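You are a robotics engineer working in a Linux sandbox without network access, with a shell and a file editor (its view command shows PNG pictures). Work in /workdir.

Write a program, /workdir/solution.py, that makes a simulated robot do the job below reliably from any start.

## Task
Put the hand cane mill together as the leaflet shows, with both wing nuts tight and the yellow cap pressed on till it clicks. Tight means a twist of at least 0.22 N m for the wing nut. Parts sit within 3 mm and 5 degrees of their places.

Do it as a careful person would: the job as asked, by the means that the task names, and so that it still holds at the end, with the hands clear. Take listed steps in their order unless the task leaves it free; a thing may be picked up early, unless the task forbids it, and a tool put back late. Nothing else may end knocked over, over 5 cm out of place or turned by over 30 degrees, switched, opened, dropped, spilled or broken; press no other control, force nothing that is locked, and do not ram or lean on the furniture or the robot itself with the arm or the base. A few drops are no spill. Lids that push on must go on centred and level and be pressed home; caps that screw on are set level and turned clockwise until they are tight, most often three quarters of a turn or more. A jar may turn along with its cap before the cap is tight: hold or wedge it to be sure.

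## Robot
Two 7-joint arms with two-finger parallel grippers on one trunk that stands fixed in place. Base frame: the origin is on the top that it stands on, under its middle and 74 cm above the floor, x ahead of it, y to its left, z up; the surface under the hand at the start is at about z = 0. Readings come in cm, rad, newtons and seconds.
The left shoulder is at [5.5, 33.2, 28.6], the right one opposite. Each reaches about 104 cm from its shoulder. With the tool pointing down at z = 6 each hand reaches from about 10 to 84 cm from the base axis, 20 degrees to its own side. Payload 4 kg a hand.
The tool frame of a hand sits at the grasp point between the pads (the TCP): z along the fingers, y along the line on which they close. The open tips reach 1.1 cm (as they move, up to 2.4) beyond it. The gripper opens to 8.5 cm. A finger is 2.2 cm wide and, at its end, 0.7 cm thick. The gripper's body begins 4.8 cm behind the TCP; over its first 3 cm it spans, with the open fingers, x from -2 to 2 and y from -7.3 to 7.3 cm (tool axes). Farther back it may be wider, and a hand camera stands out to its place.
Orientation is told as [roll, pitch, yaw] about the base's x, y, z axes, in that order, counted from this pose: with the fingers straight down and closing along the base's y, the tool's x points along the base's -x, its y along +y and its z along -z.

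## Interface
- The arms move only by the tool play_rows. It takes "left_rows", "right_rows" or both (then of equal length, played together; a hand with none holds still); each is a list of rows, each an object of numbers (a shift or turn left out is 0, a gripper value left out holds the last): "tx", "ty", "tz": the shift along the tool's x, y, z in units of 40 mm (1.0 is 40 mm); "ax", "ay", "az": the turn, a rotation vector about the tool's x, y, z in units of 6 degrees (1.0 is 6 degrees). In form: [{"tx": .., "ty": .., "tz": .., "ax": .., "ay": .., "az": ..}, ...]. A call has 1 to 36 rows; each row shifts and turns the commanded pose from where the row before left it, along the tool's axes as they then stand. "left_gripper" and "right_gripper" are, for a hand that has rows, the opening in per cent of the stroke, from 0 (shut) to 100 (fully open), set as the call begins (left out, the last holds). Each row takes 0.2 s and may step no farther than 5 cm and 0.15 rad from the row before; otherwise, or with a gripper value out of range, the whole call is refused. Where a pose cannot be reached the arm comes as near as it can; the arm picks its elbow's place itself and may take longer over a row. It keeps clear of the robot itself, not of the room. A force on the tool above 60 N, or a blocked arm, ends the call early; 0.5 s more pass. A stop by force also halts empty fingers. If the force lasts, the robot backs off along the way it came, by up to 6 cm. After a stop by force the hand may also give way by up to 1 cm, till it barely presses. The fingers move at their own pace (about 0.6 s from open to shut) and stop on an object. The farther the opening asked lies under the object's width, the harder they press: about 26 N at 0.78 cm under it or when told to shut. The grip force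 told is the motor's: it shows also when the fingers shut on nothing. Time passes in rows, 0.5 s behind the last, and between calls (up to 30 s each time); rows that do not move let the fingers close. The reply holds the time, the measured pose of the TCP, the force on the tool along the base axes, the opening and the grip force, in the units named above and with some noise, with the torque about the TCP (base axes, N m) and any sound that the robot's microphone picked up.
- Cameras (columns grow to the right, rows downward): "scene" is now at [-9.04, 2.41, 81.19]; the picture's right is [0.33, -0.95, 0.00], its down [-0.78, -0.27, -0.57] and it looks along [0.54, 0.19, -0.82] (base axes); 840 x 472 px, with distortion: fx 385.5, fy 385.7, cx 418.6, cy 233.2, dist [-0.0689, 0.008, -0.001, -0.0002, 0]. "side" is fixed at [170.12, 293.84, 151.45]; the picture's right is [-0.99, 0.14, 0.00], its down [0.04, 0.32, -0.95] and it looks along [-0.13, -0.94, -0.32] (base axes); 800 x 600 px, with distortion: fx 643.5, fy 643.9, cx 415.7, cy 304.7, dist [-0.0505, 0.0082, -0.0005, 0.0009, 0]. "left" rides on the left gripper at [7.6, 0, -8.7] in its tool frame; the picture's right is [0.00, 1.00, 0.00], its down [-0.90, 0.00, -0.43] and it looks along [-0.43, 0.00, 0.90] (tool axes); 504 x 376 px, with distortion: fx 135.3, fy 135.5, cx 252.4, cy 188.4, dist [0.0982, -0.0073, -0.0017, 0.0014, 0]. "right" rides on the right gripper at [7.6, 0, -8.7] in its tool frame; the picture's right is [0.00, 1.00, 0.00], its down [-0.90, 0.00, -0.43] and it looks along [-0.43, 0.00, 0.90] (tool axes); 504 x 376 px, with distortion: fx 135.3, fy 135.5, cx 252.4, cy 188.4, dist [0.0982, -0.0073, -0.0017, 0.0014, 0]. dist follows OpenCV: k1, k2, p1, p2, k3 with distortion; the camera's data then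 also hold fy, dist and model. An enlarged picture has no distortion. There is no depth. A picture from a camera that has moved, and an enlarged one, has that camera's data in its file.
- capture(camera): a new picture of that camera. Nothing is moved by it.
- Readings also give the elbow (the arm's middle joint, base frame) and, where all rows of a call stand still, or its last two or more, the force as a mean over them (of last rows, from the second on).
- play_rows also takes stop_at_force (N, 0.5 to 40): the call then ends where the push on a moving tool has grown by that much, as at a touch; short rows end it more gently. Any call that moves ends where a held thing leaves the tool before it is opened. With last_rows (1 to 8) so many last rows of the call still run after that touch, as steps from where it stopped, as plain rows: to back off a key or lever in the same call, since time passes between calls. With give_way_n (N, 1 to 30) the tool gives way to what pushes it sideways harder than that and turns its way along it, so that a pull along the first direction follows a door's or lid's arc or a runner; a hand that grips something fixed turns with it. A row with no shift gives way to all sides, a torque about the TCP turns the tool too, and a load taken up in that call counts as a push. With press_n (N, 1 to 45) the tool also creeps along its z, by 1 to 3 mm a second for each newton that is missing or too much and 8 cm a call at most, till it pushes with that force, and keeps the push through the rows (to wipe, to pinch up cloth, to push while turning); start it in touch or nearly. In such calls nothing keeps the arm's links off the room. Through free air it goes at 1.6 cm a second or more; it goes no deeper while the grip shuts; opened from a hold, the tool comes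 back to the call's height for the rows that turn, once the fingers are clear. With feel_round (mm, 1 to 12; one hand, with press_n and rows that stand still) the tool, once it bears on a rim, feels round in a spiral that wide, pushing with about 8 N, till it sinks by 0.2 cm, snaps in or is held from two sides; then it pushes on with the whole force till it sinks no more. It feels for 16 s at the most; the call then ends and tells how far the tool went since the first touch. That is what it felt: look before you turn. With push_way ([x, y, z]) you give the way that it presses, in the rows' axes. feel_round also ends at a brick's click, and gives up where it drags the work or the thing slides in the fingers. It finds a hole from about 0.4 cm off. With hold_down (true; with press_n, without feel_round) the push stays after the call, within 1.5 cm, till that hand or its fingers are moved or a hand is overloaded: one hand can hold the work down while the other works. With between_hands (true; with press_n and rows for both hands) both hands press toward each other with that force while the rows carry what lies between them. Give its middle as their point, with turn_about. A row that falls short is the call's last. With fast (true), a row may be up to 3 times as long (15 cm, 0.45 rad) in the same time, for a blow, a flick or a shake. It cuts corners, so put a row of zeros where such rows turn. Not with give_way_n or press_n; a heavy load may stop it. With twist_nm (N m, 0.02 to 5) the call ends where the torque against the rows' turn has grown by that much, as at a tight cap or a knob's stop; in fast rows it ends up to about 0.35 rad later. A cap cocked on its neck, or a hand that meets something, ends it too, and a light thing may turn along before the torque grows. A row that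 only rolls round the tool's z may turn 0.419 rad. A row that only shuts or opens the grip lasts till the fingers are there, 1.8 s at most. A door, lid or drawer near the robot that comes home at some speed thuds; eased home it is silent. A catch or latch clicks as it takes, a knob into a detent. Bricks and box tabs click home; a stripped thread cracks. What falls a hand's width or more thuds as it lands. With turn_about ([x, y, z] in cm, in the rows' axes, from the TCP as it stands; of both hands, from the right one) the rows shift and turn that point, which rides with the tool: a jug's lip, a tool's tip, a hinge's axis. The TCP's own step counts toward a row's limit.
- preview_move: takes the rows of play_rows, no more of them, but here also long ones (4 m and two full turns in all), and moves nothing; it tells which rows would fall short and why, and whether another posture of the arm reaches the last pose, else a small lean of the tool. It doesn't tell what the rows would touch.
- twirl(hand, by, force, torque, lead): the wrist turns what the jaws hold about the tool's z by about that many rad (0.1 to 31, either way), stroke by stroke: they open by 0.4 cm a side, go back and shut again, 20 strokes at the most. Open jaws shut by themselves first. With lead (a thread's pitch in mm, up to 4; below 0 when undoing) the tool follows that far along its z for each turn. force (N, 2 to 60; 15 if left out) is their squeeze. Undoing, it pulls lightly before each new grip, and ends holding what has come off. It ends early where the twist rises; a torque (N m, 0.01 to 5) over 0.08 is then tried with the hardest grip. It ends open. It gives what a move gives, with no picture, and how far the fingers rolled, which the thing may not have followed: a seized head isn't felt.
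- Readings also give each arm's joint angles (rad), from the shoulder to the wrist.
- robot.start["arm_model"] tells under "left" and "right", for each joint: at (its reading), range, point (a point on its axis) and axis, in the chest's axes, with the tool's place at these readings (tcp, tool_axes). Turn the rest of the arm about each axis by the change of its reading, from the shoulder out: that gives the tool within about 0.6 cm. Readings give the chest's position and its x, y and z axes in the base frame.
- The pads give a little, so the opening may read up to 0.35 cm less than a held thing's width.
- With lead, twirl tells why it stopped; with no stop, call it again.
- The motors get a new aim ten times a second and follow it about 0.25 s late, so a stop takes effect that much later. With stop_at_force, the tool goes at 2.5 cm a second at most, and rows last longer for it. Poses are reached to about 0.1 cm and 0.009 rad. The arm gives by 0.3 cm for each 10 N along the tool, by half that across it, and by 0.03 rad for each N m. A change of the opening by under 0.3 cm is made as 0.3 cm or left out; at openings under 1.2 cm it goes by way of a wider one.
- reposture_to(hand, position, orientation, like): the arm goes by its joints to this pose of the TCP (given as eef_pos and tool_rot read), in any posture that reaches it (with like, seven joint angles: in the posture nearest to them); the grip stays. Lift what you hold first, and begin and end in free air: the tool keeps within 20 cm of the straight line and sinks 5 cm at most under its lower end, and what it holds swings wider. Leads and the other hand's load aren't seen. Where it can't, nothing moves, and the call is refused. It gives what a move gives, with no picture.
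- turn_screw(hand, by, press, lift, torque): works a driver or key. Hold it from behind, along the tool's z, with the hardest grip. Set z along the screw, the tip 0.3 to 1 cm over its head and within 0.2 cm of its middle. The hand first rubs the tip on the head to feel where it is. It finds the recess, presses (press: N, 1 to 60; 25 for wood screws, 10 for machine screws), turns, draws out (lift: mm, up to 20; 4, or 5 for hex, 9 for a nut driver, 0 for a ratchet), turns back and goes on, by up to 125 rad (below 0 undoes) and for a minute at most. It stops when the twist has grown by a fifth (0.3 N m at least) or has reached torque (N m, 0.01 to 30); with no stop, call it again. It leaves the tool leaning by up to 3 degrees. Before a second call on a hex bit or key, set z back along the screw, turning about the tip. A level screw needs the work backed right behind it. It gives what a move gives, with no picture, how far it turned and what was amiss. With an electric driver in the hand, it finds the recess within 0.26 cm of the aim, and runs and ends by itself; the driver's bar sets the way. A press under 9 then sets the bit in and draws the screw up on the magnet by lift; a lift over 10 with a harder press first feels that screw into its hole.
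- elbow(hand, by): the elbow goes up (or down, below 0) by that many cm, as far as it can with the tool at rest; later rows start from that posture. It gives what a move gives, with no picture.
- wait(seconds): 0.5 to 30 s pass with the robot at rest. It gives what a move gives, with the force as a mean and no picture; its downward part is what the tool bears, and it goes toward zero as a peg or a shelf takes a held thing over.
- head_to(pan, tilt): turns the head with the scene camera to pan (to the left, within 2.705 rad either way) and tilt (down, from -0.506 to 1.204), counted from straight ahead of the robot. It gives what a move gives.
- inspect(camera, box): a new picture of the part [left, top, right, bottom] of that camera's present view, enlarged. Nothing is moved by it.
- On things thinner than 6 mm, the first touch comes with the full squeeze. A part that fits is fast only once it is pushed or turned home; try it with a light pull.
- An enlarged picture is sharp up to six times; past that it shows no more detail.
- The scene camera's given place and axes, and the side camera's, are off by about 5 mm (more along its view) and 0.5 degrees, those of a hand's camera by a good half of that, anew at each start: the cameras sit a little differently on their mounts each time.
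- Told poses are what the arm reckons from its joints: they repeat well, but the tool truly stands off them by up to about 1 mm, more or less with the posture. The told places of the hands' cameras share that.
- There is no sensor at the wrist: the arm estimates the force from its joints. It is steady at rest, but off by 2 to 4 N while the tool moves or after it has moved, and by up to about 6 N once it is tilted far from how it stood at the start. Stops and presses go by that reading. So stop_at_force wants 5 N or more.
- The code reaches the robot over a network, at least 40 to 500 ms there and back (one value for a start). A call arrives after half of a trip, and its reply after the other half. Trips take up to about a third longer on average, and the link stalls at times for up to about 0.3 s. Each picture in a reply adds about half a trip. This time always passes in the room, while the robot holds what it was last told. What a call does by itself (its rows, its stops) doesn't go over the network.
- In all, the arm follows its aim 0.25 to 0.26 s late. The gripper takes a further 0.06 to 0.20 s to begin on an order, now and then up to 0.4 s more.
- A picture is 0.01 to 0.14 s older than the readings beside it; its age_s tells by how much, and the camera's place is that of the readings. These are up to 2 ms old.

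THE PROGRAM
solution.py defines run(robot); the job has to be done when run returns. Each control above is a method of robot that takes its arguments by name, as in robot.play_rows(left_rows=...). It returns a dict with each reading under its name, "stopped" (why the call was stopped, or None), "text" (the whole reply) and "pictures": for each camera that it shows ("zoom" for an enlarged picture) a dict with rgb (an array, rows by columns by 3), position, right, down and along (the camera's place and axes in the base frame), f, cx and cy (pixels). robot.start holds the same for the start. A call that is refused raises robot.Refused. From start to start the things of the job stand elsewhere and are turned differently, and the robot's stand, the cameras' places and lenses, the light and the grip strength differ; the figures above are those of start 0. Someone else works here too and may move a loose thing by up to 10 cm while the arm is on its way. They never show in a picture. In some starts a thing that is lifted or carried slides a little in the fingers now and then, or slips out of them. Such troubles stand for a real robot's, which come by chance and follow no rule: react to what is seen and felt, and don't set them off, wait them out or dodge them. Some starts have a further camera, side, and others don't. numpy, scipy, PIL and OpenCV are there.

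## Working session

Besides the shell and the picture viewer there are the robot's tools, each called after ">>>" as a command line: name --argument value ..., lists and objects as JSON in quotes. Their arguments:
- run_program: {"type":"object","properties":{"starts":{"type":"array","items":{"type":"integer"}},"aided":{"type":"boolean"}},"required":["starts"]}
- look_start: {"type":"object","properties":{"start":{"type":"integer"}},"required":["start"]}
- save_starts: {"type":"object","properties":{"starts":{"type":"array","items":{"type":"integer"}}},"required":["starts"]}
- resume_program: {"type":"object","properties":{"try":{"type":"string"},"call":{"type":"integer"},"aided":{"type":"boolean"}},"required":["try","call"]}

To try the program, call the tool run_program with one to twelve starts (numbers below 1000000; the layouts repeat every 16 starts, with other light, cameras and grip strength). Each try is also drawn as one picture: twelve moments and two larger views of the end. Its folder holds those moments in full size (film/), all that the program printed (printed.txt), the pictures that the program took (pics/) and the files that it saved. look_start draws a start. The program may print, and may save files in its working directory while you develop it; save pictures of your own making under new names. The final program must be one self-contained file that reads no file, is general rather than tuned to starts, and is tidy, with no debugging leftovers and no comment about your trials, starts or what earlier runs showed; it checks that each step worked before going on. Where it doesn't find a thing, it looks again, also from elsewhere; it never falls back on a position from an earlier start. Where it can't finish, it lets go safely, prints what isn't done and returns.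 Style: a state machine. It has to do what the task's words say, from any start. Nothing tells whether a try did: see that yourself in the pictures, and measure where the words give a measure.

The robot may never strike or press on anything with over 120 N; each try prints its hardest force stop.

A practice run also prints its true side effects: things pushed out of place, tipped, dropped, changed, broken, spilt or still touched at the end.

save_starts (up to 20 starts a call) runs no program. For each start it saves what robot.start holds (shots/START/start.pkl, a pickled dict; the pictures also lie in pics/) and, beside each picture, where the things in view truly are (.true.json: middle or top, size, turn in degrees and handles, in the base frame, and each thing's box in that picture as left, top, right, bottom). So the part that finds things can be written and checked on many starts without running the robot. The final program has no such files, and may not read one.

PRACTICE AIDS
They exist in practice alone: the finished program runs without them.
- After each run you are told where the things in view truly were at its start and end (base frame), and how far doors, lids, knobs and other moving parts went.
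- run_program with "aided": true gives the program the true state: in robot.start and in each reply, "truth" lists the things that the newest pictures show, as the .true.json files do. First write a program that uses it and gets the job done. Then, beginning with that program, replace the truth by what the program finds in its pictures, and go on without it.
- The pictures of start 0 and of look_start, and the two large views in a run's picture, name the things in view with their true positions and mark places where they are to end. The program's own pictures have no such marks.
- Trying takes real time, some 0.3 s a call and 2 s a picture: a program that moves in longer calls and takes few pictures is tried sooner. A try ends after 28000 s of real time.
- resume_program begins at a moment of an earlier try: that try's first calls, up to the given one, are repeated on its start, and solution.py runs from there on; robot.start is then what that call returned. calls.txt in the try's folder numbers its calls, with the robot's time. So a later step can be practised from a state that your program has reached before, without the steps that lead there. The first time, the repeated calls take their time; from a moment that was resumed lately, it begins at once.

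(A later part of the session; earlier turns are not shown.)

>>> run_program --starts '[98,99,100,101,102,103,104,105]'

```text
start 98: the program ran to its end; ended at 1458 s after 615 calls; force stops 0; side effects: none; picture: runs/063_start98/film.png
truly, at the start (base frame, cm): flanged bush middle [43.4, 4.9, 1.3], turned -1.0 degrees; flanged bush middle [59.6, -23.6, 1.3], turned 90.0 degrees; flanged bush middle [47.0, -13.2, 1.3], turned -23.0 degrees; flanged bush middle [31.0, 23.9, 1.3], turned 165.0 degrees; flanged bush middle [49.9, 6.8, 1.3], turned -32.0 degrees; flanged bush middle [36.5, -25.5, 1.3], turned 127.0 degrees; short-shaft roller middle [20.2, 5.2, 7.7], turned 170.0 degrees; gear middle [32.9, 46.6, 1.2], turned 70.0 degrees; long-shaft roller middle [51.7, -21.8, 9.4], turned -81.0 degrees; gear middle [42.2, 49.8, 1.2], turned -49.0 degrees; short-shaft roller middle [54.9, -12.8, 7.7], turned 96.0 degrees; gear middle [56.5, 32.4, 1.2], turned -57.0 degrees; bearing plate middle [57.1, 9.1, 0.7], turned -94.0 degrees; crank middle [56.1, 61.8, 3.9], turned 30.0 degrees; cane guide middle [22.1, 25.1, 4.5], turned 47.0 degrees; wing nut middle [50.0, 53.2, 0.7], turned 113.0 degrees
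truly, at the end (base frame, cm): flanged bush middle [40.0, 19.4, 15.6], turned -7.0 degrees; flanged bush middle [40.0, 30.5, 4.6], turned 30.0 degrees; flanged bush middle [39.9, 25.0, 15.6], turned 170.0 degrees; flanged bush middle [40.0, 30.5, 15.6], turned -112.0 degrees; flanged bush middle [40.0, 25.0, 4.6], turned -28.0 degrees; flanged bush middle [40.0, 19.4, 4.6], turned 122.0 degrees; short-shaft roller middle [40.0, 30.4, 11.5], turned 45.0 degrees; gear middle [40.0, 30.4, 18.0], turned 54.0 degrees; long-shaft roller middle [39.9, 25.1, 13.2], turned 38.0 degrees; gear middle [39.9, 19.4, 18.0], turned -174.0 degrees; short-shaft roller middle [39.9, 19.4, 11.5], turned 135.0 degrees; gear middle [39.8, 25.1, 18.0], turned 159.0 degrees; bearing plate middle [40.0, 25.0, 14.9], turned 90.0 degrees; crank middle [39.0, 30.7, 22.9], turned 98.0 degrees; cane guide middle [44.5, 22.3, 7.7], turned -90.0 degrees; wing nut middle [40.0, 37.5, 16.8], turned -88.0 degrees
Setback: the short roller is not in the fingers
Setback: the left arm was stopped in row 5 (left hand): the held thing left the tool; the commanded pose is now the measured one
Setback: the wing nut lies another way
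The mill is put together.

start 99: the program ran to its end; ended at 1531 s after 641 calls; force stops 0; side effects: none; picture: runs/063_start99/film.png
truly, at the start (base frame, cm): flanged bush middle [48.0, 12.2, 1.3], turned -68.0 degrees; flanged bush middle [41.2, 7.6, 1.3], turned 126.0 degrees; flanged bush middle [46.1, -23.0, 1.3], turned -33.0 degrees; flanged bush middle [16.3, 1.9, 1.3], turned -48.0 degrees; flanged bush middle [50.1, -15.8, 1.3], turned -103.0 degrees; flanged bush middle [15.5, -26.1, 1.3], turned -96.0 degrees; short-shaft roller middle [35.8, -9.9, 7.7], turned -76.0 degrees; gear middle [41.4, 54.7, 1.2], turned -180.0 degrees; long-shaft roller middle [16.2, 18.1, 9.4], turned 100.0 degrees; gear middle [32.8, 65.2, 1.2], turned -100.0 degrees; short-shaft roller middle [46.8, -6.9, 7.7], turned -102.0 degrees; gear middle [16.1, 27.6, 1.2], turned -172.0 degrees; bearing plate middle [42.6, 35.2, 0.7], turned 88.0 degrees; crank middle [18.9, 40.0, 3.9], turned -67.0 degrees; cane guide middle [30.8, 57.7, 4.5], turned -1.0 degrees; wing nut middle [21.7, 71.1, 0.7], turned 38.0 degrees
truly, at the end (base frame, cm): flanged bush middle [30.1, 19.4, 4.6], turned 66.0 degrees; flanged bush middle [30.1, 24.9, 4.6], turned 112.0 degrees; flanged bush middle [30.0, 30.5, 4.6], turned -98.0 degrees; flanged bush middle [30.1, 19.4, 15.6], turned -113.0 degrees; flanged bush middle [30.2, 24.9, 15.6], turned 115.0 degrees; flanged bush middle [30.0, 30.5, 15.6], turned -82.0 degrees; short-shaft roller middle [30.1, 19.4, 11.5], turned -45.0 degrees; gear middle [30.1, 30.5, 18.0], turned -90.0 degrees; long-shaft roller middle [30.2, 24.9, 13.2], turned 92.0 degrees; gear middle [30.1, 19.4, 18.0], turned -174.0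 degrees; short-shaft roller middle [30.0, 30.5, 11.5], turned -91.0 degrees; gear middle [30.2, 24.9, 18.0], turned -80.0 degrees; bearing plate middle [30.1, 25.0, 14.9], turned -90.0 degrees; crank middle [30.1, 30.6, 22.9], turned 92.0 degrees; cane guide middle [34.5, 22.3, 7.7], turned -89.0 degrees; wing nut middle [30.0, 12.5, 16.8], turned 68.0 degrees
The mill is put together.

start 100: the program ran to its end; ended at 1533 s after 640 calls; force stops 0; side effects: none; picture: runs/063_start100/film.png
truly, at the start (base frame, cm): flanged bush middle [60.8, -3.6, 1.3], turned 84.0 degrees; flanged bush middle [31.2, 11.9, 1.3], turned 48.0 degrees; flanged bush middle [46.4, -20.6, 1.3], turned 160.0 degrees; flanged bush middle [47.3, -7.0, 1.3], turned -171.0 degrees; flanged bush middle [53.6, -4.0, 1.3], turned -99.0 degrees; flanged bush middle [58.6, -11.1, 1.3], turned -158.0 degrees; short-shaft roller middle [37.4, -23.2, 2.6], turned 72.0 degrees; gear middle [24.9, 39.1, 1.2], turned -91.0 degrees; long-shaft roller middle [38.2, 7.3, 9.4], turned 168.0 degrees; gear middle [42.3, 67.4, 1.2], turned 88.0 degrees; short-shaft roller middle [53.8, 4.6, 7.7], turned -151.0 degrees; gear middle [29.4, 53.5, 1.2], turned 156.0 degrees; bearing plate middle [57.7, 30.3, 0.7], turned 88.0 degrees; crank middle [26.4, 69.6, 3.9], turned 53.0 degrees; cane guide middle [51.1, 64.9, 4.5], turned 104.0 degrees; wing nut middle [41.0, 56.0, 0.7], turned -173.0 degrees
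truly, at the end (base frame, cm): flanged bush middle [40.0, 25.0, 4.6], turned 115.0 degrees; flanged bush middle [40.0, 30.6, 15.6], turned -122.0 degrees; flanged bush middle [40.0, 19.4, 15.6], turned -112.0 degrees; flanged bush middle [40.0, 19.5, 4.6], turned 3.0 degrees; flanged bush middle [40.0, 30.6, 4.6], turned -40.0 degrees; short-shaft roller middle [40.0, 30.6, 11.5], turned -177.0 degrees; gear middle [40.0, 30.6, 18.0], turned -66.0 degrees; long-shaft roller middle [40.0, 25.0, 13.2], turned -146.0 degrees; gear middle [40.0, 19.5, 18.0], turned -53.0 degrees; short-shaft roller middle [40.0, 19.5, 11.5], turned -50.0 degrees; gear middle [40.1, 25.0, 18.0], turned -140.0 degrees; bearing plate middle [39.9, 25.0, 14.9], turned 90.0 degrees; crank middle [39.6, 30.7, 22.9], turned 94.0 degrees; cane guide middle [44.6, 22.2, 7.7], turned -90.0 degrees; wing nut middle [40.0, 12.5, 16.8], turned 67.0 degrees; wing nut middle [40.0, 37.5, 16.8], turned 64.0 degrees
Setback: the wing nut has turned in the fingers
The mill is put together.

start 101: the program ran to its end; ended at 1598 s after 660 calls; force stops 0; side effects: none; picture: runs/063_start101/film.png
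truly, at the start (base frame, cm): flanged bush middle [61.4, -5.0, 1.3], turned 93.0 degrees; flanged bush middle [31.0, 21.1, 1.3], turned -146.0 degrees; flanged bush middle [62.8, 28.7, 1.3], turned -120.0 degrees; flanged bush middle [48.5, 5.2, 1.3], turned -77.0 degrees; flanged bush middle [50.4, 22.5, 1.3], turned 51.0 degrees; flanged bush middle [57.7, 5.4, 1.3], turned -141.0 degrees; short-shaft roller middle [45.5, -29.6, 2.6], turned 7.0 degrees; gear middle [43.7, 45.3, 1.2], turned 43.0 degrees; long-shaft roller middle [25.2, 7.4, 9.4], turned 86.0 degrees; gear middle [31.8, 34.8, 1.2], turned -89.0 degrees; short-shaft roller middle [54.5, -10.1, 7.7], turned -21.0 degrees; gear middle [53.9, 74.1, 1.2], turned -67.0 degrees; bearing plate middle [56.5, 25.0, 0.7], turned 90.0 degrees; crank middle [36.8, 65.0, 3.9], turned 111.0 degrees; cane guide middle [47.2, 56.0, 4.5], turned -154.0 degrees; wing nut middle [32.9, 76.9, 0.7], turned -106.0 degrees
truly, at the end (base frame, cm): flanged bush middle [40.0, 25.0, 15.6], turned -22.0 degrees; flanged bush middle [40.1, 30.6, 15.6], turned 23.0 degrees; flanged bush middle [40.1, 19.4, 4.6], turned -167.0 degrees; flanged bush middle [40.0, 25.1, 4.6], turned -35.0 degrees; flanged bush middle [40.1, 19.5, 15.6], turned -103.0 degrees; flanged bush middle [40.1, 30.6, 4.6], turned -38.0 degrees; short-shaft roller middle [40.1, 30.6, 11.5], turned 170.0 degrees; gear middle [40.0, 19.4, 18.0], turned -126.0 degrees; long-shaft roller middle [40.0, 25.1, 13.2], turned -146.0 degrees; gear middle [40.1, 30.6, 18.0], turned -138.0 degrees; short-shaft roller middle [40.0, 19.4, 11.5], turned 3.0 degrees; gear middle [40.0, 25.1, 18.0], turned -78.0 degrees; bearing plate middle [40.0, 25.0, 14.9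], turned 90.0 degrees; crank middle [39.7, 30.8, 22.9], turned 94.0 degrees; cane guide middle [44.5, 22.3, 7.7], turned -90.0 degrees; wing nut middle [40.0, 37.5, 16.9], turned -83.0 degrees
Setback: the bush is not where it was
Setback: the gear is not in the fingers
The mill is put together.

start 102: the program ran to its end; ended at 1303 s after 577 calls; force stops 0; side effects: none; picture: runs/063_start102/film.png
truly, at the start (base frame, cm): flanged bush middle [26.7, 2.0, 1.3], turned -22.0 degrees; flanged bush middle [10.1, 14.0, 1.3], turned -170.0 degrees; flanged bush middle [31.7, -7.2, 1.3], turned -145.0 degrees; flanged bush middle [31.5, -15.6, 1.3], turned 44.0 degrees; flanged bush middle [40.1, -4.6, 1.3], turned -161.0 degrees; flanged bush middle [25.2, -11.1, 1.3], turned -140.0 degrees; short-shaft roller middle [5.9, -19.9, 7.7], turned -90.0 degrees; gear middle [27.6, 44.9, 1.2], turned -73.0 degrees; long-shaft roller middle [34.4, 3.3, 9.4], turned -119.0 degrees; gear middle [41.1, 52.2, 1.2], turned -157.0 degrees; short-shaft roller middle [22.1, -26.2, 7.7], turned -106.0 degrees; gear middle [16.0, 48.9, 1.2], turned -100.0 degrees; bearing plate middle [33.8, 23.0, 0.7], turned 91.0 degrees; crank middle [9.7, 57.2, 3.9], turned 180.0 degrees; cane guide middle [17.1, 75.9, 4.5], turned 58.0 degrees; wing nut middle [30.6, 79.4, 0.7], turned 5.0 degrees
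truly, at the end (base frame, cm): flanged bush middle [20.0, 30.5, 15.6], turned -7.0 degrees; flanged bush middle [20.1, 24.9, 4.6], turned -152.0 degrees; flanged bush middle [20.1, 24.9, 15.6], turned 128.0 degrees; flanged bush middle [20.0, 19.5, 4.6], turned 0.0 degrees; flanged bush middle [20.0, 30.6, 4.6], turned 169.0 degrees; flanged bush middle [20.0, 19.5, 15.6], turned -171.0 degrees; short-shaft roller middle [20.0, 30.6, 11.5], turned -93.0 degrees; gear middle [20.0, 19.5, 18.0], turned 138.0 degrees; long-shaft roller middle [20.1, 24.9, 13.2], turned 152.0 degrees; gear middle [20.1, 24.9, 18.0], turned 160.0 degrees; short-shaft roller middle [20.0, 19.5, 11.5], turned 147.0 degrees; gear middle [20.0, 30.6, 18.0], turned -161.0 degrees; bearing plate middle [20.0, 25.0, 14.9], turned 90.0 degrees; crank middle [19.9, 30.5, 22.9], turned 92.0 degrees; cane guide middle [24.5, 22.3, 7.7], turned -90.0 degrees; wing nut middle [20.0, 12.5, 16.8], turned 63.0 degrees
The mill is put together.

start 103: the program ran to its end; ended at 1413 s after 598 calls; force stops 0; side effects: none; picture: runs/063_start103/film.png
truly, at the start (base frame, cm): flanged bush middle [39.8, 5.1, 1.3], turned 81.0 degrees; flanged bush middle [39.1, -2.1, 1.3], turned -174.0 degrees; flanged bush middle [50.9, -10.4, 1.3], turned -167.0 degrees; flanged bush middle [18.2, 11.8, 1.3], turned -176.0 degrees; flanged bush middle [45.4, 14.0, 1.3], turned -89.0 degrees; flanged bush middle [8.2, 8.7, 1.3], turned -26.0 degrees; short-shaft roller middle [47.9, 5.2, 7.7], turned -144.0 degrees; gear middle [20.6, 26.4, 1.2], turned -95.0 degrees; long-shaft roller middle [41.1, -8.8, 9.4], turned 83.0 degrees; gear middle [40.2, 55.9, 1.2], turned 179.0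 degrees; short-shaft roller middle [35.4, -20.3, 7.7], turned -88.0 degrees; gear middle [26.9, 43.9, 1.2], turned -58.0 degrees; bearing plate middle [45.8, 34.8, 0.7], turned 68.0 degrees; crank middle [44.8, 72.9, 3.9], turned 72.0 degrees; cane guide middle [29.3, 69.1, 4.5], turned -78.0 degrees; wing nut middle [33.5, 79.3, 0.7], turned 24.0 degrees
truly, at the end (base frame, cm): flanged bush middle [30.0, 25.0, 15.6], turned -23.0 degrees; flanged bush middle [30.0, 30.5, 4.6], turned 11.0 degrees; flanged bush middle [30.0, 19.6, 4.6], turned -157.0 degrees; flanged bush middle [30.0, 19.5, 15.6], turned -132.0 degrees; flanged bush middle [30.0, 24.9, 4.6], turned 143.0 degrees; short-shaft roller middle [30.0, 19.6, 11.5], turned -46.0 degrees; gear middle [30.0, 25.0, 18.0], turned -18.0 degrees; long-shaft roller middle [30.0, 25.0, 13.2], turned 155.0 degrees; gear middle [30.0, 19.6, 18.0], turned 6.0 degrees; short-shaft roller middle [30.0, 30.5, 11.5], turned -82.0 degrees; gear middle [30.0, 30.5, 18.0], turned -90.0 degrees; bearing plate middle [30.0, 25.0, 14.9], turned -90.0 degrees; crank middle [29.5, 30.6, 22.9], turned 95.0 degrees; cane guide middle [34.5, 22.2, 7.7], turned 90.0 degrees; wing nut middle [30.0, 12.5, 16.8], turned 62.0 degrees; wing nut middle [30.0, 37.5, 16.8], turned 63.0 degrees
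Setback: the bush is not in the fingers
The mill is put together.

start 104: the program ran to its end; ended at 1844 s after 712 calls; force stops 0; side effects: none; picture: runs/063_start104/film.png
truly, at the start (base frame, cm): flanged bush middle [44.2, 8.4, 1.3], turned 131.0 degrees; flanged bush middle [57.0, 6.7, 1.3], turned -16.0 degrees; flanged bush middle [44.0, -18.4, 1.3], turned -79.0 degrees; flanged bush middle [19.7, 21.2, 1.3], turned -118.0 degrees; flanged bush middle [57.4, -26.0, 1.3], turned -153.0 degrees; flanged bush middle [34.1, -30.0, 1.3], turned 95.0 degrees; short-shaft roller middle [30.5, 13.1, 2.6], turned 6.0 degrees; gear middle [45.9, 59.8, 1.2], turned 82.0 degrees; long-shaft roller middle [28.1, 26.0, 9.4], turned -109.0 degrees; gear middle [15.6, 34.4, 1.2], turned -93.0 degrees; short-shaft roller middle [50.7, -7.9, 7.7], turned 138.0 degrees; gear middle [37.0, 62.0, 1.2], turned 42.0 degrees; bearing plate middle [54.4, 25.0, 0.7], turned 92.0 degrees; crank middle [60.7, 70.3, 3.9], turned -104.0 degrees; cane guide middle [34.9, 53.9, 4.5], turned 98.0 degrees; wing nut middle [57.1, 43.3, 0.7], turned -28.0 degrees
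truly, at the end (base frame, cm): flanged bush middle [40.0, 19.5, 4.6], turned -140.0 degrees; flanged bush middle [40.0, 30.5, 15.6], turned -112.0 degrees; flanged bush middle [40.0, 30.5, 4.6], turned 64.0 degrees; flanged bush middle [40.0, 25.0, 4.6], turned -55.0 degrees; flanged bush middle [40.0, 25.0, 15.6], turned -35.0 degrees; short-shaft roller middle [40.0, 30.5, 11.5], turned -22.0 degrees; gear middle [40.0, 19.5, 18.0], turned 54.0 degrees; long-shaft roller middle [40.0, 25.0, 13.2], turned -82.0 degrees; gear middle [40.0, 30.5, 18.0], turned -30.0 degrees; short-shaft roller middle [40.0, 19.5, 11.5], turned -119.0 degrees; gear middle [40.1, 25.0, 18.0], turned -77.0 degrees; bearing plate middle [40.0, 25.0, 14.9], turned 90.0 degrees; crank middle [39.3, 30.6, 22.9], turned 97.0 degrees; cane guide middle [44.5, 22.3, 7.7], turned 90.0 degrees; wing nut middle [40.0, 37.5, 16.9], turned -82.0 degrees; wing nut middle [40.0, 12.5, 16.8], turned 39.0 degrees
Setback: the right arm was stopped in row 4 (right hand): the held thing left the tool; the commanded pose is now the measured one
Setback: the left arm was stopped in row 11 (left hand): the held thing left the tool; the commanded pose is now the measured one
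Setback: the gear is not in the fingers
The mill is put together.

start 105: the program ran to its end; ended at 1367 s after 604 calls; force stops 0; side effects: none; picture: runs/063_start105/film.png
truly, at the start (base frame, cm): flanged bush middle [62.5, 34.2, 1.3], turned -30.0 degrees; flanged bush middle [49.8, -14.3, 1.3], turned 102.0 degrees; flanged bush middle [21.2, 20.1, 1.3], turned -139.0 degrees; flanged bush middle [61.6, 17.8, 1.3], turned 126.0 degrees; flanged bush middle [54.0, -8.5, 1.3], turned -154.0 degrees; flanged bush middle [18.4, -21.6, 1.3], turned -158.0 degrees; short-shaft roller middle [50.1, 3.8, 2.6], turned 93.0 degrees; gear middle [29.1, 24.9, 1.2], turned 165.0 degrees; long-shaft roller middle [24.3, 8.6, 9.4], turned 34.0 degrees; gear middle [59.2, 44.2, 1.2], turned -12.0 degrees; short-shaft roller middle [42.6, -3.7, 7.7], turned -89.0 degrees; gear middle [29.8, 74.6, 1.2], turned -78.0 degrees; bearing plate middle [53.3, 21.5, 0.7], turned -84.0 degrees; crank middle [28.6, 47.6, 3.9], turned -71.0 degrees; cane guide middle [41.6, 56.3, 4.5], turned 60.0 degrees; wing nut middle [43.4, 75.9, 0.7], turned 99.0 degrees
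truly, at the end (base frame, cm): flanged bush middle [40.0, 25.0, 15.6], turned 7.0 degrees; flanged bush middle [40.0, 30.6, 4.6], turned -33.0 degrees; flanged bush middle [40.0, 19.5, 15.6], turned 142.0 degrees; flanged bush middle [40.0, 19.5, 4.6], turned 141.0 degrees; flanged bush middle [40.1, 24.9, 4.6], turned -113.0 degrees; flanged bush middle [40.0, 30.6, 15.6], turned -158.0 degrees; short-shaft roller middle [40.0, 30.6, 11.5], turned -179.0 degrees; gear middle [40.1, 30.6, 18.0], turned -6.0 degrees; long-shaft roller middle [40.0, 25.0, 13.2], turned 155.0 degrees; gear middle [40.0, 25.0, 18.0], turned -137.0 degrees; short-shaft roller middle [40.0, 19.4, 11.5], turned 1.0 degrees; gear middle [40.0, 19.4, 18.0], turned 174.0 degrees; bearing plate middle [40.1, 25.0, 14.9], turned -90.0 degrees; crank middle [39.5, 30.7, 22.9], turned 95.0 degrees; cane guide middle [44.5, 22.2, 7.7], turned 90.0 degrees; wing nut middle [40.0, 37.5, 16.8], turned -86.0 degrees
The mill is put together.
```

>>> run_program --starts '[106,107,108,109,110,111,112,129]'

```text
start 106: the program ran to its end; ended at 1545 s after 616 calls; force stops 0; side effects: none; picture: runs/064_start106/film.png
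truly, at the start (base frame, cm): flanged bush middle [53.6, -13.0, 1.3], turned 103.0 degrees; flanged bush middle [54.2, 23.8, 1.3], turned 172.0 degrees; flanged bush middle [47.5, -23.7, 1.3], turned 90.0 degrees; flanged bush middle [33.9, -26.7, 1.3], turned 131.0 degrees; flanged bush middle [58.5, -3.9, 1.3], turned -67.0 degrees; flanged bush middle [60.9, -16.2, 1.3], turned 54.0 degrees; short-shaft roller middle [46.1, -8.9, 7.7], turned -5.0 degrees; gear middle [48.3, 62.6, 1.2], turned -24.0 degrees; long-shaft roller middle [51.0, 1.8, 9.4], turned -8.0 degrees; gear middle [47.8, 44.2, 1.2], turned 76.0 degrees; short-shaft roller middle [50.7, 11.5, 7.7], turned 47.0 degrees; gear middle [57.9, 40.8, 1.2], turned 49.0 degrees; bearing plate middle [22.1, 23.7, 0.7], turned -119.0 degrees; crank middle [31.6, 47.2, 3.9], turned -177.0 degrees; cane guide middle [61.1, 66.7, 4.5], turned -104.0 degrees; wing nut middle [43.3, 51.3, 0.7], turned 9.0 degrees
truly, at the end (base frame, cm): flanged bush middle [40.0, 25.0, 15.6], turned -4.0 degrees; flanged bush middle [40.0, 30.5, 4.6], turned 36.0 degrees; flanged bush middle [40.0, 19.5, 4.6], turned -22.0 degrees; flanged bush middle [40.0, 30.5, 15.6], turned -143.0 degrees; flanged bush middle [40.0, 25.0, 4.6], turned -49.0 degrees; flanged bush middle [40.0, 19.5, 15.6], turned 99.0 degrees; short-shaft roller middle [40.0, 30.5, 11.5], turned 76.0 degrees; gear middle [40.1, 25.0, 18.0], turned -18.0 degrees; long-shaft roller middle [40.0, 25.0, 13.2], turned 97.0 degrees; gear middle [40.0, 19.5, 18.0], turned -66.0 degrees; short-shaft roller middle [40.0, 19.5, 11.5], turned 122.0 degrees; gear middle [40.0, 30.5, 18.0], turned -173.0 degrees; bearing plate middle [40.0, 25.0, 14.9], turned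 90.0 degrees; crank middle [39.4, 30.7, 22.9], turned 96.0 degrees; cane guide middle [44.5, 22.3, 7.7], turned 90.0 degrees; wing nut middle [40.0, 12.5, 16.8], turned -115.0 degrees
Setback: the gear is not where it was
Setback: the left arm was stopped in row 4 (left hand): the held thing left the tool; the commanded pose is now the measured one
The mill is put together.

start 107: the program ran to its end; ended at 1642 s after 692 calls; force stops 0; side effects: none; picture: runs/064_start107/film.png
truly, at the start (base frame, cm): flanged bush middle [40.8, -15.5, 1.3], turned -111.0 degrees; flanged bush middle [30.8, 32.7, 1.3], turned -104.0 degrees; flanged bush middle [36.4, -7.6, 1.3], turned 23.0 degrees; flanged bush middle [37.3, -21.1, 1.3], turned 5.0 degrees; flanged bush middle [40.1, 7.6, 1.3], turned -146.0 degrees; flanged bush middle [26.7, 7.7, 1.3], turned -75.0 degrees; short-shaft roller middle [25.2, -18.5, 2.6], turned 75.0 degrees; gear middle [37.0, 49.1, 1.2], turned 165.0 degrees; long-shaft roller middle [31.7, -7.9, 2.6], turned -126.0 degrees; gear middle [20.0, 63.7, 1.2], turned 154.0 degrees; short-shaft roller middle [6.7, 18.5, 7.7], turned -147.0 degrees; gear middle [24.5, 79.5, 1.2], turned 175.0 degrees; bearing plate middle [36.5, 25.0, 0.7], turned 90.0 degrees; crank middle [20.6, 46.6, 3.9], turned -68.0 degrees; cane guide middle [9.8, 65.7, 4.5], turned 159.0 degrees; wing nut middle [28.4, 45.9, 0.7], turned -78.0 degrees
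truly, at the end (base frame, cm): flanged bush middle [20.0, 19.5, 4.6], turned -21.0 degrees; flanged bush middle [20.0, 30.6, 4.6], turned -100.0 degrees; flanged bush middle [20.1, 25.0, 15.6], turned 19.0 degrees; flanged bush middle [20.1, 24.9, 4.6], turned -5.0 degrees; flanged bush middle [20.0, 30.6, 15.6], turned 127.0 degrees; flanged bush middle [20.0, 19.5, 15.6], turned -49.0 degrees; short-shaft roller middle [20.0, 30.5, 11.5], turned -45.0 degrees; gear middle [20.0, 19.5, 18.0], turned 66.0 degrees; long-shaft roller middle [20.1, 25.0, 13.2], turned 153.0 degrees; gear middle [20.0, 30.5, 18.0], turned 126.0 degrees; short-shaft roller middle [20.0, 19.5, 11.5], turned -105.0 degrees; gear middle [20.1, 25.0, 18.0], turned 38.0 degrees; bearing plate middle [20.0, 25.0, 14.9], turned 90.0 degrees; crank middle [19.7, 30.7, 22.9], turned 93.0 degrees; cane guide middle [24.5, 22.3, 7.7], turned 90.0 degrees; wing nut middle [20.0, 37.5, 16.8], turned 91.0 degrees
Setback: the left arm was stopped in row 7 (left hand): the held thing left the tool; the commanded pose is now the measured one
Setback: the left arm was stopped in row 5 (left hand): the held thing left the tool; the commanded pose is now the measured one
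Setback: the right arm was stopped in row 22 (right hand): the held thing left the tool; the commanded pose is now the measured one
The mill is put together.

start 108: the program ran to its end; ended at 10580 s after 4752 calls; force stops 2, the hardest at 70 N; side effects: none; picture: runs/064_start108/film.png
truly, at the start (base frame, cm): flanged bush middle [29.4, 20.6, 1.3], turned -41.0 degrees; flanged bush middle [20.0, 11.6, 1.3], turned -86.0 degrees; flanged bush middle [54.7, -13.3, 1.3], turned -122.0 degrees; flanged bush middle [59.0, 7.0, 1.3], turned -105.0 degrees; flanged bush middle [49.2, -4.0, 1.3], turned 31.0 degrees; flanged bush middle [33.4, -27.9, 1.3], turned 58.0 degrees; short-shaft roller middle [26.7, 12.9, 2.6], turned 176.0 degrees; gear middle [29.8, 31.2, 1.2], turned -32.0 degrees; long-shaft roller middle [47.5, 4.2, 9.4], turned 77.0 degrees; gear middle [33.3, 47.8, 1.2], turned 96.0 degrees; short-shaft roller middle [41.5, -9.2, 7.7], turned 120.0 degrees; gear middle [26.7, 67.0, 1.2], turned -91.0 degrees; bearing plate middle [57.2, 27.5, 0.7], turned 85.0 degrees; crank middle [55.5, 68.4, 3.9], turned -68.0 degrees; cane guide middle [41.5, 47.8, 4.5], turned -69.0 degrees; wing nut middle [41.9, 79.2, 0.7], turned 179.0 degrees
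truly, at the end (base frame, cm): flanged bush middle [40.0, 30.6, 4.6], turned -112.0 degrees; flanged bush middle [42.8, 12.5, 4.3], turned -152.0 degrees; flanged bush middle [39.9, 25.0, 4.6], turned -179.0 degrees; flanged bush middle [45.9, 32.3, 4.7], turned -64.0 degrees; flanged bush middle [39.9, 19.5, 4.6], turned -161.0 degrees; flanged bush middle [36.5, 18.0, 4.4], turned 94.0 degrees; short-shaft roller middle [39.9, 19.5, 11.5], turned -162.0 degrees; gear middle [29.8, 31.2, 1.2], turned -32.0 degrees; long-shaft roller middle [40.0, 25.0, 13.2], turned 0.0 degrees; gear middle [33.3, 47.8, 1.2], turned 96.0 degrees; short-shaft roller middle [40.0, 30.6, 11.5], turned -1.0 degrees; gear middle [26.7, 67.0, 1.2], turned -91.0 degrees; bearing plate middle [40.1, 25.0, 14.9], turned -90.0 degrees; crank middle [55.5, 68.4, 3.9], turned -68.0 degrees; cane guide middle [44.5, 22.3, 7.7], turned -90.0 degrees; wing nut middle [41.9, 79.2, 0.7], turned 179.0 degrees
arm was stopped in row 1 (right hand): the force on the tool changed by as much as was asked; the commanded pose now lies on the row's line, as far along as the tool got
Setback: the right arm was stopped in row 1 (right hand): the force on the tool changed by as much as was asked; the commanded pose now lies on the row's line, as far along as the tool got
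Setback: the bush is not in the fingers
Setback: the bush is not in the fingers
Setback: the right arm was stopped in row 1 (right hand): the force on the tool changed by as much as was asked; the commanded pose now lies on the row's line, as far along as the tool got
Setback: the right arm was stopped in row 1 (right hand): the force on the tool changed by as much as was asked; the commanded pose now lies on the row's line, as far along as the tool got
Setback: the right arm was stopped in row 1 (right hand): the force on the tool changed by as much as was asked; the commanded pose now lies on the row's line, as far along as the tool got
Setback: the right arm was stopped in row 22 (right hand): the arm was blocked (hand on something outside); the commanded pose is now the measured one
Setback: the right arm was stopped in row 3 (right hand): the force on the tool changed by as much as was asked; the commanded pose now lies on the row's line, as far along as the tool got
Setback: the right arm was stopped in row 9 (right hand): the held thing left the tool; the commanded pose is now the measured one
Setback: the right arm was stopped in row 2 (right hand): the force on the tool changed by as much as was asked; the commanded pose now lies on the row's line, as far along as the tool got
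Setback: the bush has turned in the fingers
Setback: the left arm was stopped in row 1 (left hand): the force on the tool changed by as much as was asked; the commanded pose now lies on the row's line, as far along as the tool got
Setback: the bush does not go in
Setback: the left arm was stopped in row 19 (left hand): the arm was blocked (hand on something outside); the commanded pose is now the measured one
Setback: the bush is not where it was
Setback: the cane guide lies another way
Setback: the cane guide cannot be taken as it seems to lie
Setback: no long roller is to be seen
Setback: the long roller lies another way
Setback: no bush is to be seen
Setback: no bush is to be seen
Setback: no bush is to be seen
Setback: no bush is to be seen
Not fitted: bush, bush, bush, wing nut, wing nut, gear, gear, gear, crank, cap

start 109: the program ran to its end; ended at 1680 s after 702 calls; force stops 0; side effects: none; picture: runs/064_start109/film.png
truly, at the start (base frame, cm): flanged bush middle [54.8, 11.6, 1.3], turned 86.0 degrees; flanged bush middle [16.4, 5.5, 1.3], turned -89.0 degrees; flanged bush middle [27.1, 13.8, 1.3], turned 49.0 degrees; flanged bush middle [46.3, -13.3, 1.3], turned -74.0 degrees; flanged bush middle [54.6, -1.9, 1.3], turned -173.0 degrees; flanged bush middle [55.2, -16.4, 1.3], turned 154.0 degrees; short-shaft roller middle [23.5, -33.1, 7.7], turned -30.0 degrees; gear middle [46.8, 66.5, 1.2], turned -164.0 degrees; long-shaft roller middle [51.3, -30.3, 9.4], turned 179.0 degrees; gear middle [18.6, 16.6, 1.2], turned -31.0 degrees; short-shaft roller middle [38.9, -5.4, 2.6], turned -86.0 degrees; gear middle [54.3, 53.7, 1.2], turned 139.0 degrees; bearing plate middle [46.9, 15.0, 0.7], turned 89.0 degrees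; crank middle [34.4, 46.4, 3.9], turned -174.0 degrees; cane guide middle [34.8, 61.2, 4.5], turned -53.0 degrees; wing nut middle [34.6, 54.1, 0.7], turned -132.0 degrees
truly, at the end (base frame, cm): flanged bush middle [35.0, 19.9, 15.6], turned 74.0 degrees; flanged bush middle [35.1, 14.4, 15.6], turned -119.0 degrees; flanged bush middle [35.0, 19.9, 4.6], turned 158.0 degrees; flanged bush middle [35.0, 25.5, 4.6], turned 0.0 degrees; flanged bush middle [35.1, 14.5, 4.6], turned -36.0 degrees; flanged bush middle [35.0, 25.5, 15.6], turned -67.0 degrees; short-shaft roller middle [35.1, 14.5, 11.5], turned -177.0 degrees; gear middle [35.0, 19.8, 18.0], turned 161.0 degrees; long-shaft roller middle [35.0, 19.8, 13.2], turned -87.0 degrees; gear middle [35.0, 25.5, 18.0], turned 102.0 degrees; short-shaft roller middle [35.0, 25.5, 11.5], turned -10.0 degrees; gear middle [35.1, 14.5, 18.0], turned 114.0 degrees; bearing plate middle [35.0, 19.9, 14.9], turned -90.0 degrees; crank middle [34.8, 25.5, 22.9], turned 93.0 degrees; cane guide middle [39.5, 17.2, 7.7], turned 90.0 degrees; wing nut middle [35.0, 7.5, 16.8], turned 65.0 degrees
Setback: the bush is not where it was
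Setback: the left arm was stopped in row 10 (left hand): the held thing left the tool; the commanded pose is now the measured one
Setback: the left arm was stopped in row 7 (left hand): the held thing left the tool; the commanded pose is now the measured one
Setback: the left arm was stopped in row 11 (left hand): the held thing left the tool; the commanded pose is now the measured one
The mill is put together.

start 110: the program ran to its end; ended at 1673 s after 633 calls; force stops 0; side effects: none; picture: runs/064_start110/film.png
truly, at the start (base frame, cm): flanged bush middle [44.1, -10.8, 1.3], turned -37.0 degrees; flanged bush middle [20.7, -23.4, 1.3], turned 9.0 degrees; flanged bush middle [8.4, 17.5, 1.3], turned 164.0 degrees; flanged bush middle [41.4, 31.6, 1.3], turned -88.0 degrees; flanged bush middle [34.5, -2.7, 1.3], turned 61.0 degrees; flanged bush middle [18.8, 16.3, 1.3], turned -159.0 degrees; short-shaft roller middle [48.1, -2.7, 7.7], turned 19.0 degrees; gear middle [18.9, 26.9, 1.2], turned -131.0 degrees; long-shaft roller middle [36.4, -11.2, 9.4], turned 49.0 degrees; gear middle [39.3, 53.0, 1.2], turned 178.0 degrees; short-shaft roller middle [36.3, -25.3, 7.7], turned -43.0 degrees; gear middle [25.7, 58.9, 1.2], turned 77.0 degrees; bearing plate middle [50.3, 21.2, 0.7], turned 87.0 degrees; crank middle [42.6, 72.0, 3.9], turned -165.0 degrees; cane guide middle [41.5, 40.2, 4.5], turned -7.0 degrees; wing nut middle [44.9, 53.9, 0.7], turned -79.0 degrees
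truly, at the end (base frame, cm): flanged bush middle [30.1, 24.9, 15.6], turned -157.0 degrees; flanged bush middle [30.0, 19.5, 4.6], turned 23.0 degrees; flanged bush middle [30.0, 19.4, 15.6], turned -172.0 degrees; flanged bush middle [30.1, 24.9, 4.6], turned -146.0 degrees; flanged bush middle [30.1, 30.5, 4.6], turned 110.0 degrees; short-shaft roller middle [30.0, 19.4, 11.5], turned 14.0 degrees; gear middle [30.1, 30.4, 18.0], turned -113.0 degrees; long-shaft roller middle [30.1, 24.9, 13.2], turned 92.0 degrees; gear middle [30.1, 24.9, 18.0], turned 40.0 degrees; short-shaft roller middle [30.1, 30.4, 11.5], turned -46.0 degrees; gear middle [30.0, 19.4, 18.0], turned -54.0 degrees; bearing plate middle [30.0, 25.0, 14.9], turned 90.0 degrees; crank middle [30.0, 30.6, 22.9], turned 92.0 degrees; cane guide middle [34.5, 22.2, 7.7], turned -90.0 degrees; wing nut middle [30.0, 37.5, 16.8], turned 126.0 degrees; wing nut middle [30.0, 12.5, 16.8], turned -58.0 degrees
Setback: the bush is not in the fingers
Setback: the left arm was stopped in row 3 (left hand): the held thing left the tool; the commanded pose is now the measured one
The mill is put together.

start 111: the program ran to its end; ended at 1512 s after 642 calls; force stops 0; side effects: none; picture: runs/064_start111/film.png
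truly, at the start (base frame, cm): flanged bush middle [48.2, -14.5, 1.3], turned 11.0 degrees; flanged bush middle [21.1, 18.5, 1.3], turned -120.0 degrees; flanged bush middle [51.7, -2.4, 1.3], turned -50.0 degrees; flanged bush middle [39.7, -23.3, 1.3], turned 46.0 degrees; flanged bush middle [37.1, 6.6, 1.3], turned -61.0 degrees; flanged bush middle [41.8, 15.0, 1.3], turned -85.0 degrees; short-shaft roller middle [40.3, -10.8, 7.7], turned 62.0 degrees; gear middle [43.5, 55.7, 1.2], turned -152.0 degrees; long-shaft roller middle [12.0, -23.4, 9.4], turned 66.0 degrees; gear middle [18.0, 35.2, 1.2], turned -135.0 degrees; short-shaft roller middle [12.2, 23.8, 7.7], turned -105.0 degrees; gear middle [17.7, 52.6, 1.2], turned 129.0 degrees; bearing plate middle [48.8, 26.7, 0.7], turned 91.0 degrees; crank middle [22.3, 68.1, 3.9], turned 105.0 degrees; cane guide middle [43.1, 72.2, 4.5], turned -156.0 degrees; wing nut middle [33.8, 66.8, 0.7], turned 43.0 degrees
truly, at the end (base frame, cm): flanged bush middle [30.0, 19.5, 4.6], turned 40.0 degrees; flanged bush middle [30.0, 30.5, 15.6], turned -150.0 degrees; flanged bush middle [30.0, 24.9, 15.6], turned 149.0 degrees; flanged bush middle [30.0, 19.5, 15.6], turned -8.0 degrees; flanged bush middle [29.9, 24.9, 4.6], turned -151.0 degrees; short-shaft roller middle [30.0, 19.5, 11.5], turned 75.0 degrees; gear middle [30.0, 24.9, 18.0], turned 101.0 degrees; long-shaft roller middle [29.9, 24.9, 13.2], turned 33.0 degrees; gear middle [30.0, 30.5, 18.0], turned -150.0 degrees; short-shaft roller middle [30.0, 30.5, 11.5], turned 31.0 degrees; gear middle [30.0, 19.5, 18.0], turned 6.0 degrees; bearing plate middle [30.0, 25.0, 14.9], turned 90.0 degrees; crank middle [29.7, 30.5, 22.9], turned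 92.0 degrees; cane guide middle [34.4, 22.2, 7.7], turned 90.0 degrees; wing nut middle [30.0, 12.5, 16.8], turned 67.0 degrees; wing nut middle [30.0, 37.5, 16.9], turned 101.0 degrees
Setback: the bush is not where it was
The mill is put together.

start 112: the program ran to its end; ended at 1565 s after 666 calls; force stops 0; side effects: none; picture: runs/064_start112/film.png
truly, at the start (base frame, cm): flanged bush middle [50.0, 9.6, 1.3], turned 90.0 degrees; flanged bush middle [52.0, 2.1, 1.3], turned -7.0 degrees; flanged bush middle [61.3, -17.1, 1.3], turned 77.0 degrees; flanged bush middle [59.4, 11.9, 1.3], turned 27.0 degrees; flanged bush middle [56.0, -8.6, 1.3], turned 155.0 degrees; flanged bush middle [54.8, -12.9, 1.3], turned -75.0 degrees; short-shaft roller middle [28.8, 17.4, 7.7], turned -63.0 degrees; gear middle [59.6, 39.8, 1.2], turned 71.0 degrees; long-shaft roller middle [20.5, 19.5, 9.4], turned 99.0 degrees; gear middle [29.5, 37.2, 1.2], turned 6.0 degrees; short-shaft roller middle [43.8, -14.6, 2.6], turned -98.0 degrees; gear middle [35.5, 59.5, 1.2], turned 158.0 degrees; bearing plate middle [51.4, 31.7, 0.7], turned 94.0 degrees; crank middle [53.2, 69.4, 3.9], turned 132.0 degrees; cane guide middle [50.1, 60.0, 4.5], turned 171.0 degrees; wing nut middle [41.2, 44.0, 0.7], turned -136.0 degrees
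truly, at the end (base frame, cm): flanged bush middle [40.0, 30.5, 15.6], turned 144.0 degrees; flanged bush middle [39.9, 24.9, 4.6], turned 29.0 degrees; flanged bush middle [40.0, 30.5, 4.6], turned -149.0 degrees; flanged bush middle [40.1, 19.4, 4.6], turned 159.0 degrees; flanged bush middle [39.8, 25.0, 15.6], turned -158.0 degrees; flanged bush middle [40.0, 19.3, 15.6], turned 20.0 degrees; short-shaft roller middle [40.1, 19.3, 11.5], turned 75.0 degrees; gear middle [39.8, 25.1, 18.0], turned 99.0 degrees; long-shaft roller middle [39.9, 25.0, 13.2], turned 155.0 degrees; gear middle [40.0, 30.5, 18.0], turned -6.0 degrees; short-shaft roller middle [40.0, 30.5, 11.5], turned -1.0 degrees; gear middle [40.1, 19.3, 18.0], turned -54.0 degrees; bearing plate middle [39.9, 24.9, 14.9], turned 90.0 degrees; crank middle [39.2, 30.8, 22.8], turned 95.0 degrees; cane guide middle [44.5, 22.3, 7.7], turned -90.0 degrees; wing nut middle [40.0, 12.5, 16.8], turned -115.0 degrees
Setback: the wing nut has turned in the fingers
Setback: the wing nut lies another way
The mill is put together.

start 129: the program ran to its end; ended at 1666 s after 651 calls; force stops 0; side effects: none; picture: runs/064_start129/film.png
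truly, at the start (base frame, cm): flanged bush middle [23.2, -32.0, 1.3], turned -171.0 degrees; flanged bush middle [33.4, -20.5, 1.3], turned 101.0 degrees; flanged bush middle [29.2, -5.2, 1.3], turned -36.0 degrees; flanged bush middle [13.3, -23.3, 1.3], turned 6.0 degrees; flanged bush middle [15.9, 5.4, 1.3], turned 118.0 degrees; flanged bush middle [23.4, -27.9, 1.3], turned -86.0 degrees; short-shaft roller middle [17.0, 18.7, 7.7], turned 111.0 degrees; gear middle [54.7, 4.4, 1.2], turned -128.0 degrees; long-shaft roller middle [44.9, -6.2, 9.4], turned -173.0 degrees; gear middle [70.0, 17.2, 1.2], turned 131.0 degrees; short-shaft roller middle [25.9, -18.1, 2.6], turned -126.0 degrees; gear middle [57.2, 49.9, 1.2], turned 84.0 degrees; bearing plate middle [40.1, 24.7, 0.7], turned -139.0 degrees; crank middle [64.1, 43.6, 3.9], turned -112.0 degrees; cane guide middle [54.9, 37.6, 4.5], turned 140.0 degrees; wing nut middle [87.6, 33.4, 0.7], turned 39.0 degrees
truly, at the end (base frame, cm): flanged bush middle [34.9, 6.7, 4.6], turned 135.0 degrees; flanged bush middle [38.9, 10.7, 15.6], turned 16.0 degrees; flanged bush middle [42.8, 14.5, 4.6], turned -6.0 degrees; flanged bush middle [34.9, 6.7, 15.6], turned -128.0 degrees; flanged bush middle [38.9, 10.7, 4.6], turned 54.0 degrees; flanged bush middle [42.8, 14.6, 15.6], turned 172.0 degrees; short-shaft roller middle [34.9, 6.7, 11.5], turned 29.0 degrees; gear middle [34.9, 6.7, 18.0], turned 21.0 degrees; long-shaft roller middle [38.9, 10.7, 13.2], turned -72.0 degrees; gear middle [38.9, 10.7, 18.0], turned 177.0 degrees; short-shaft roller middle [42.7, 14.6, 11.5], turned 19.0 degrees; gear middle [42.8, 14.6, 18.0], turned 141.0 degrees; bearing plate middle [38.8, 10.7, 14.9],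 turned 45.0 degrees; crank middle [42.8, 14.9, 22.9], turned 48.0 degrees; cane guide middle [40.1, 5.6, 7.7], turned -135.0 degrees; wing nut middle [47.7, 19.5, 16.8], turned 51.0 degrees
The mill is put together.
```

```bash
cd /workdir; cp solution.py dev/final_063.py; cut -c1-120 runs/064_start108/printed.txt | uniq -c | head -90; ls runs/064_start108/pics | wc -l
```

```text
      1 Setback: the plate is not in the fingers
      1 Setback: the right arm was stopped in row 2 (right hand): the force on the tool changed by as much as was asked; the com
      4 Setback: the right arm was stopped in row 1 (right hand): the force on the tool changed by as much as was asked; the com
      1 Setback: the right arm was stopped in row 2 (right hand): the force on the tool changed by as much as was asked; the com
      1 Setback: the right arm was stopped in row 1 (right hand): the force on the tool changed by as much as was asked; the com
      1 Setback: the right arm was stopped in row 2 (right hand): the force on the tool changed by as much as was asked; the com
      1 Setback: the right arm was stopped in row 29 (right hand): the force on the tool passed its limit at 70 N (the readings 
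      1 Setback: the right arm was stopped in row 32 (right hand): the force on the tool passed its limit at 68 N (the readings 
      1 Setback: the right arm was stopped in row 3 (right hand): the force on the tool changed by as much as was asked; the com
      1 Setback: the right arm was stopped in row 2 (right hand): the force on the tool changed by as much as was asked; the com
      1 Setback: the right arm was stopped in row 1 (right hand): the force on the tool changed by as much as was asked; the com
      1 Setback: the right arm was stopped in row 9 (right hand): the arm was blocked (hand on something outside); the commanded
      5 Setback: the right arm was stopped in row 1 (right hand): the force on the tool changed by as much as was asked; the com
      2 Setback: the bush is not in the fingers
      3 Setback: the right arm was stopped in row 1 (right hand): the force on the tool changed by as much as was asked; the com
      1 Setback: the right arm was stopped in row 22 (right hand): the arm was blocked (hand on something outside); the commande
      1 Setback: the right arm was stopped in row 3 (right hand): the force on the tool changed by as much as was asked; the com
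      1 Setback: the right arm was stopped in row 9 (right hand): the held thing left the tool; the commanded pose is now the me
      1 Setback: the right arm was stopped in row 2 (right hand): the force on the tool changed by as much as was asked; the com
      1 Setback: the bush has turned in the fingers
      1 Setback: the left arm was stopped in row 1 (left hand): the force on the tool changed by as much as was asked; the comma
      1 Setback: the bush does not go in
      1 Setback: the left arm was stopped in row 19 (left hand): the arm was blocked (hand on something outside); the commanded 
      1 Setback: the bush is not where it was
      1 Setback: the cane guide lies another way
      1 Setback: the cane guide cannot be taken as it seems to lie
      1 Setback: no long roller is to be seen
      1 Setback: the long roller lies another way
      4 Setback: no bush is to be seen
      1 Not fitted: bush, bush, bush, wing nut, wing nut, gear, gear, gear, crank, cap
2554
```

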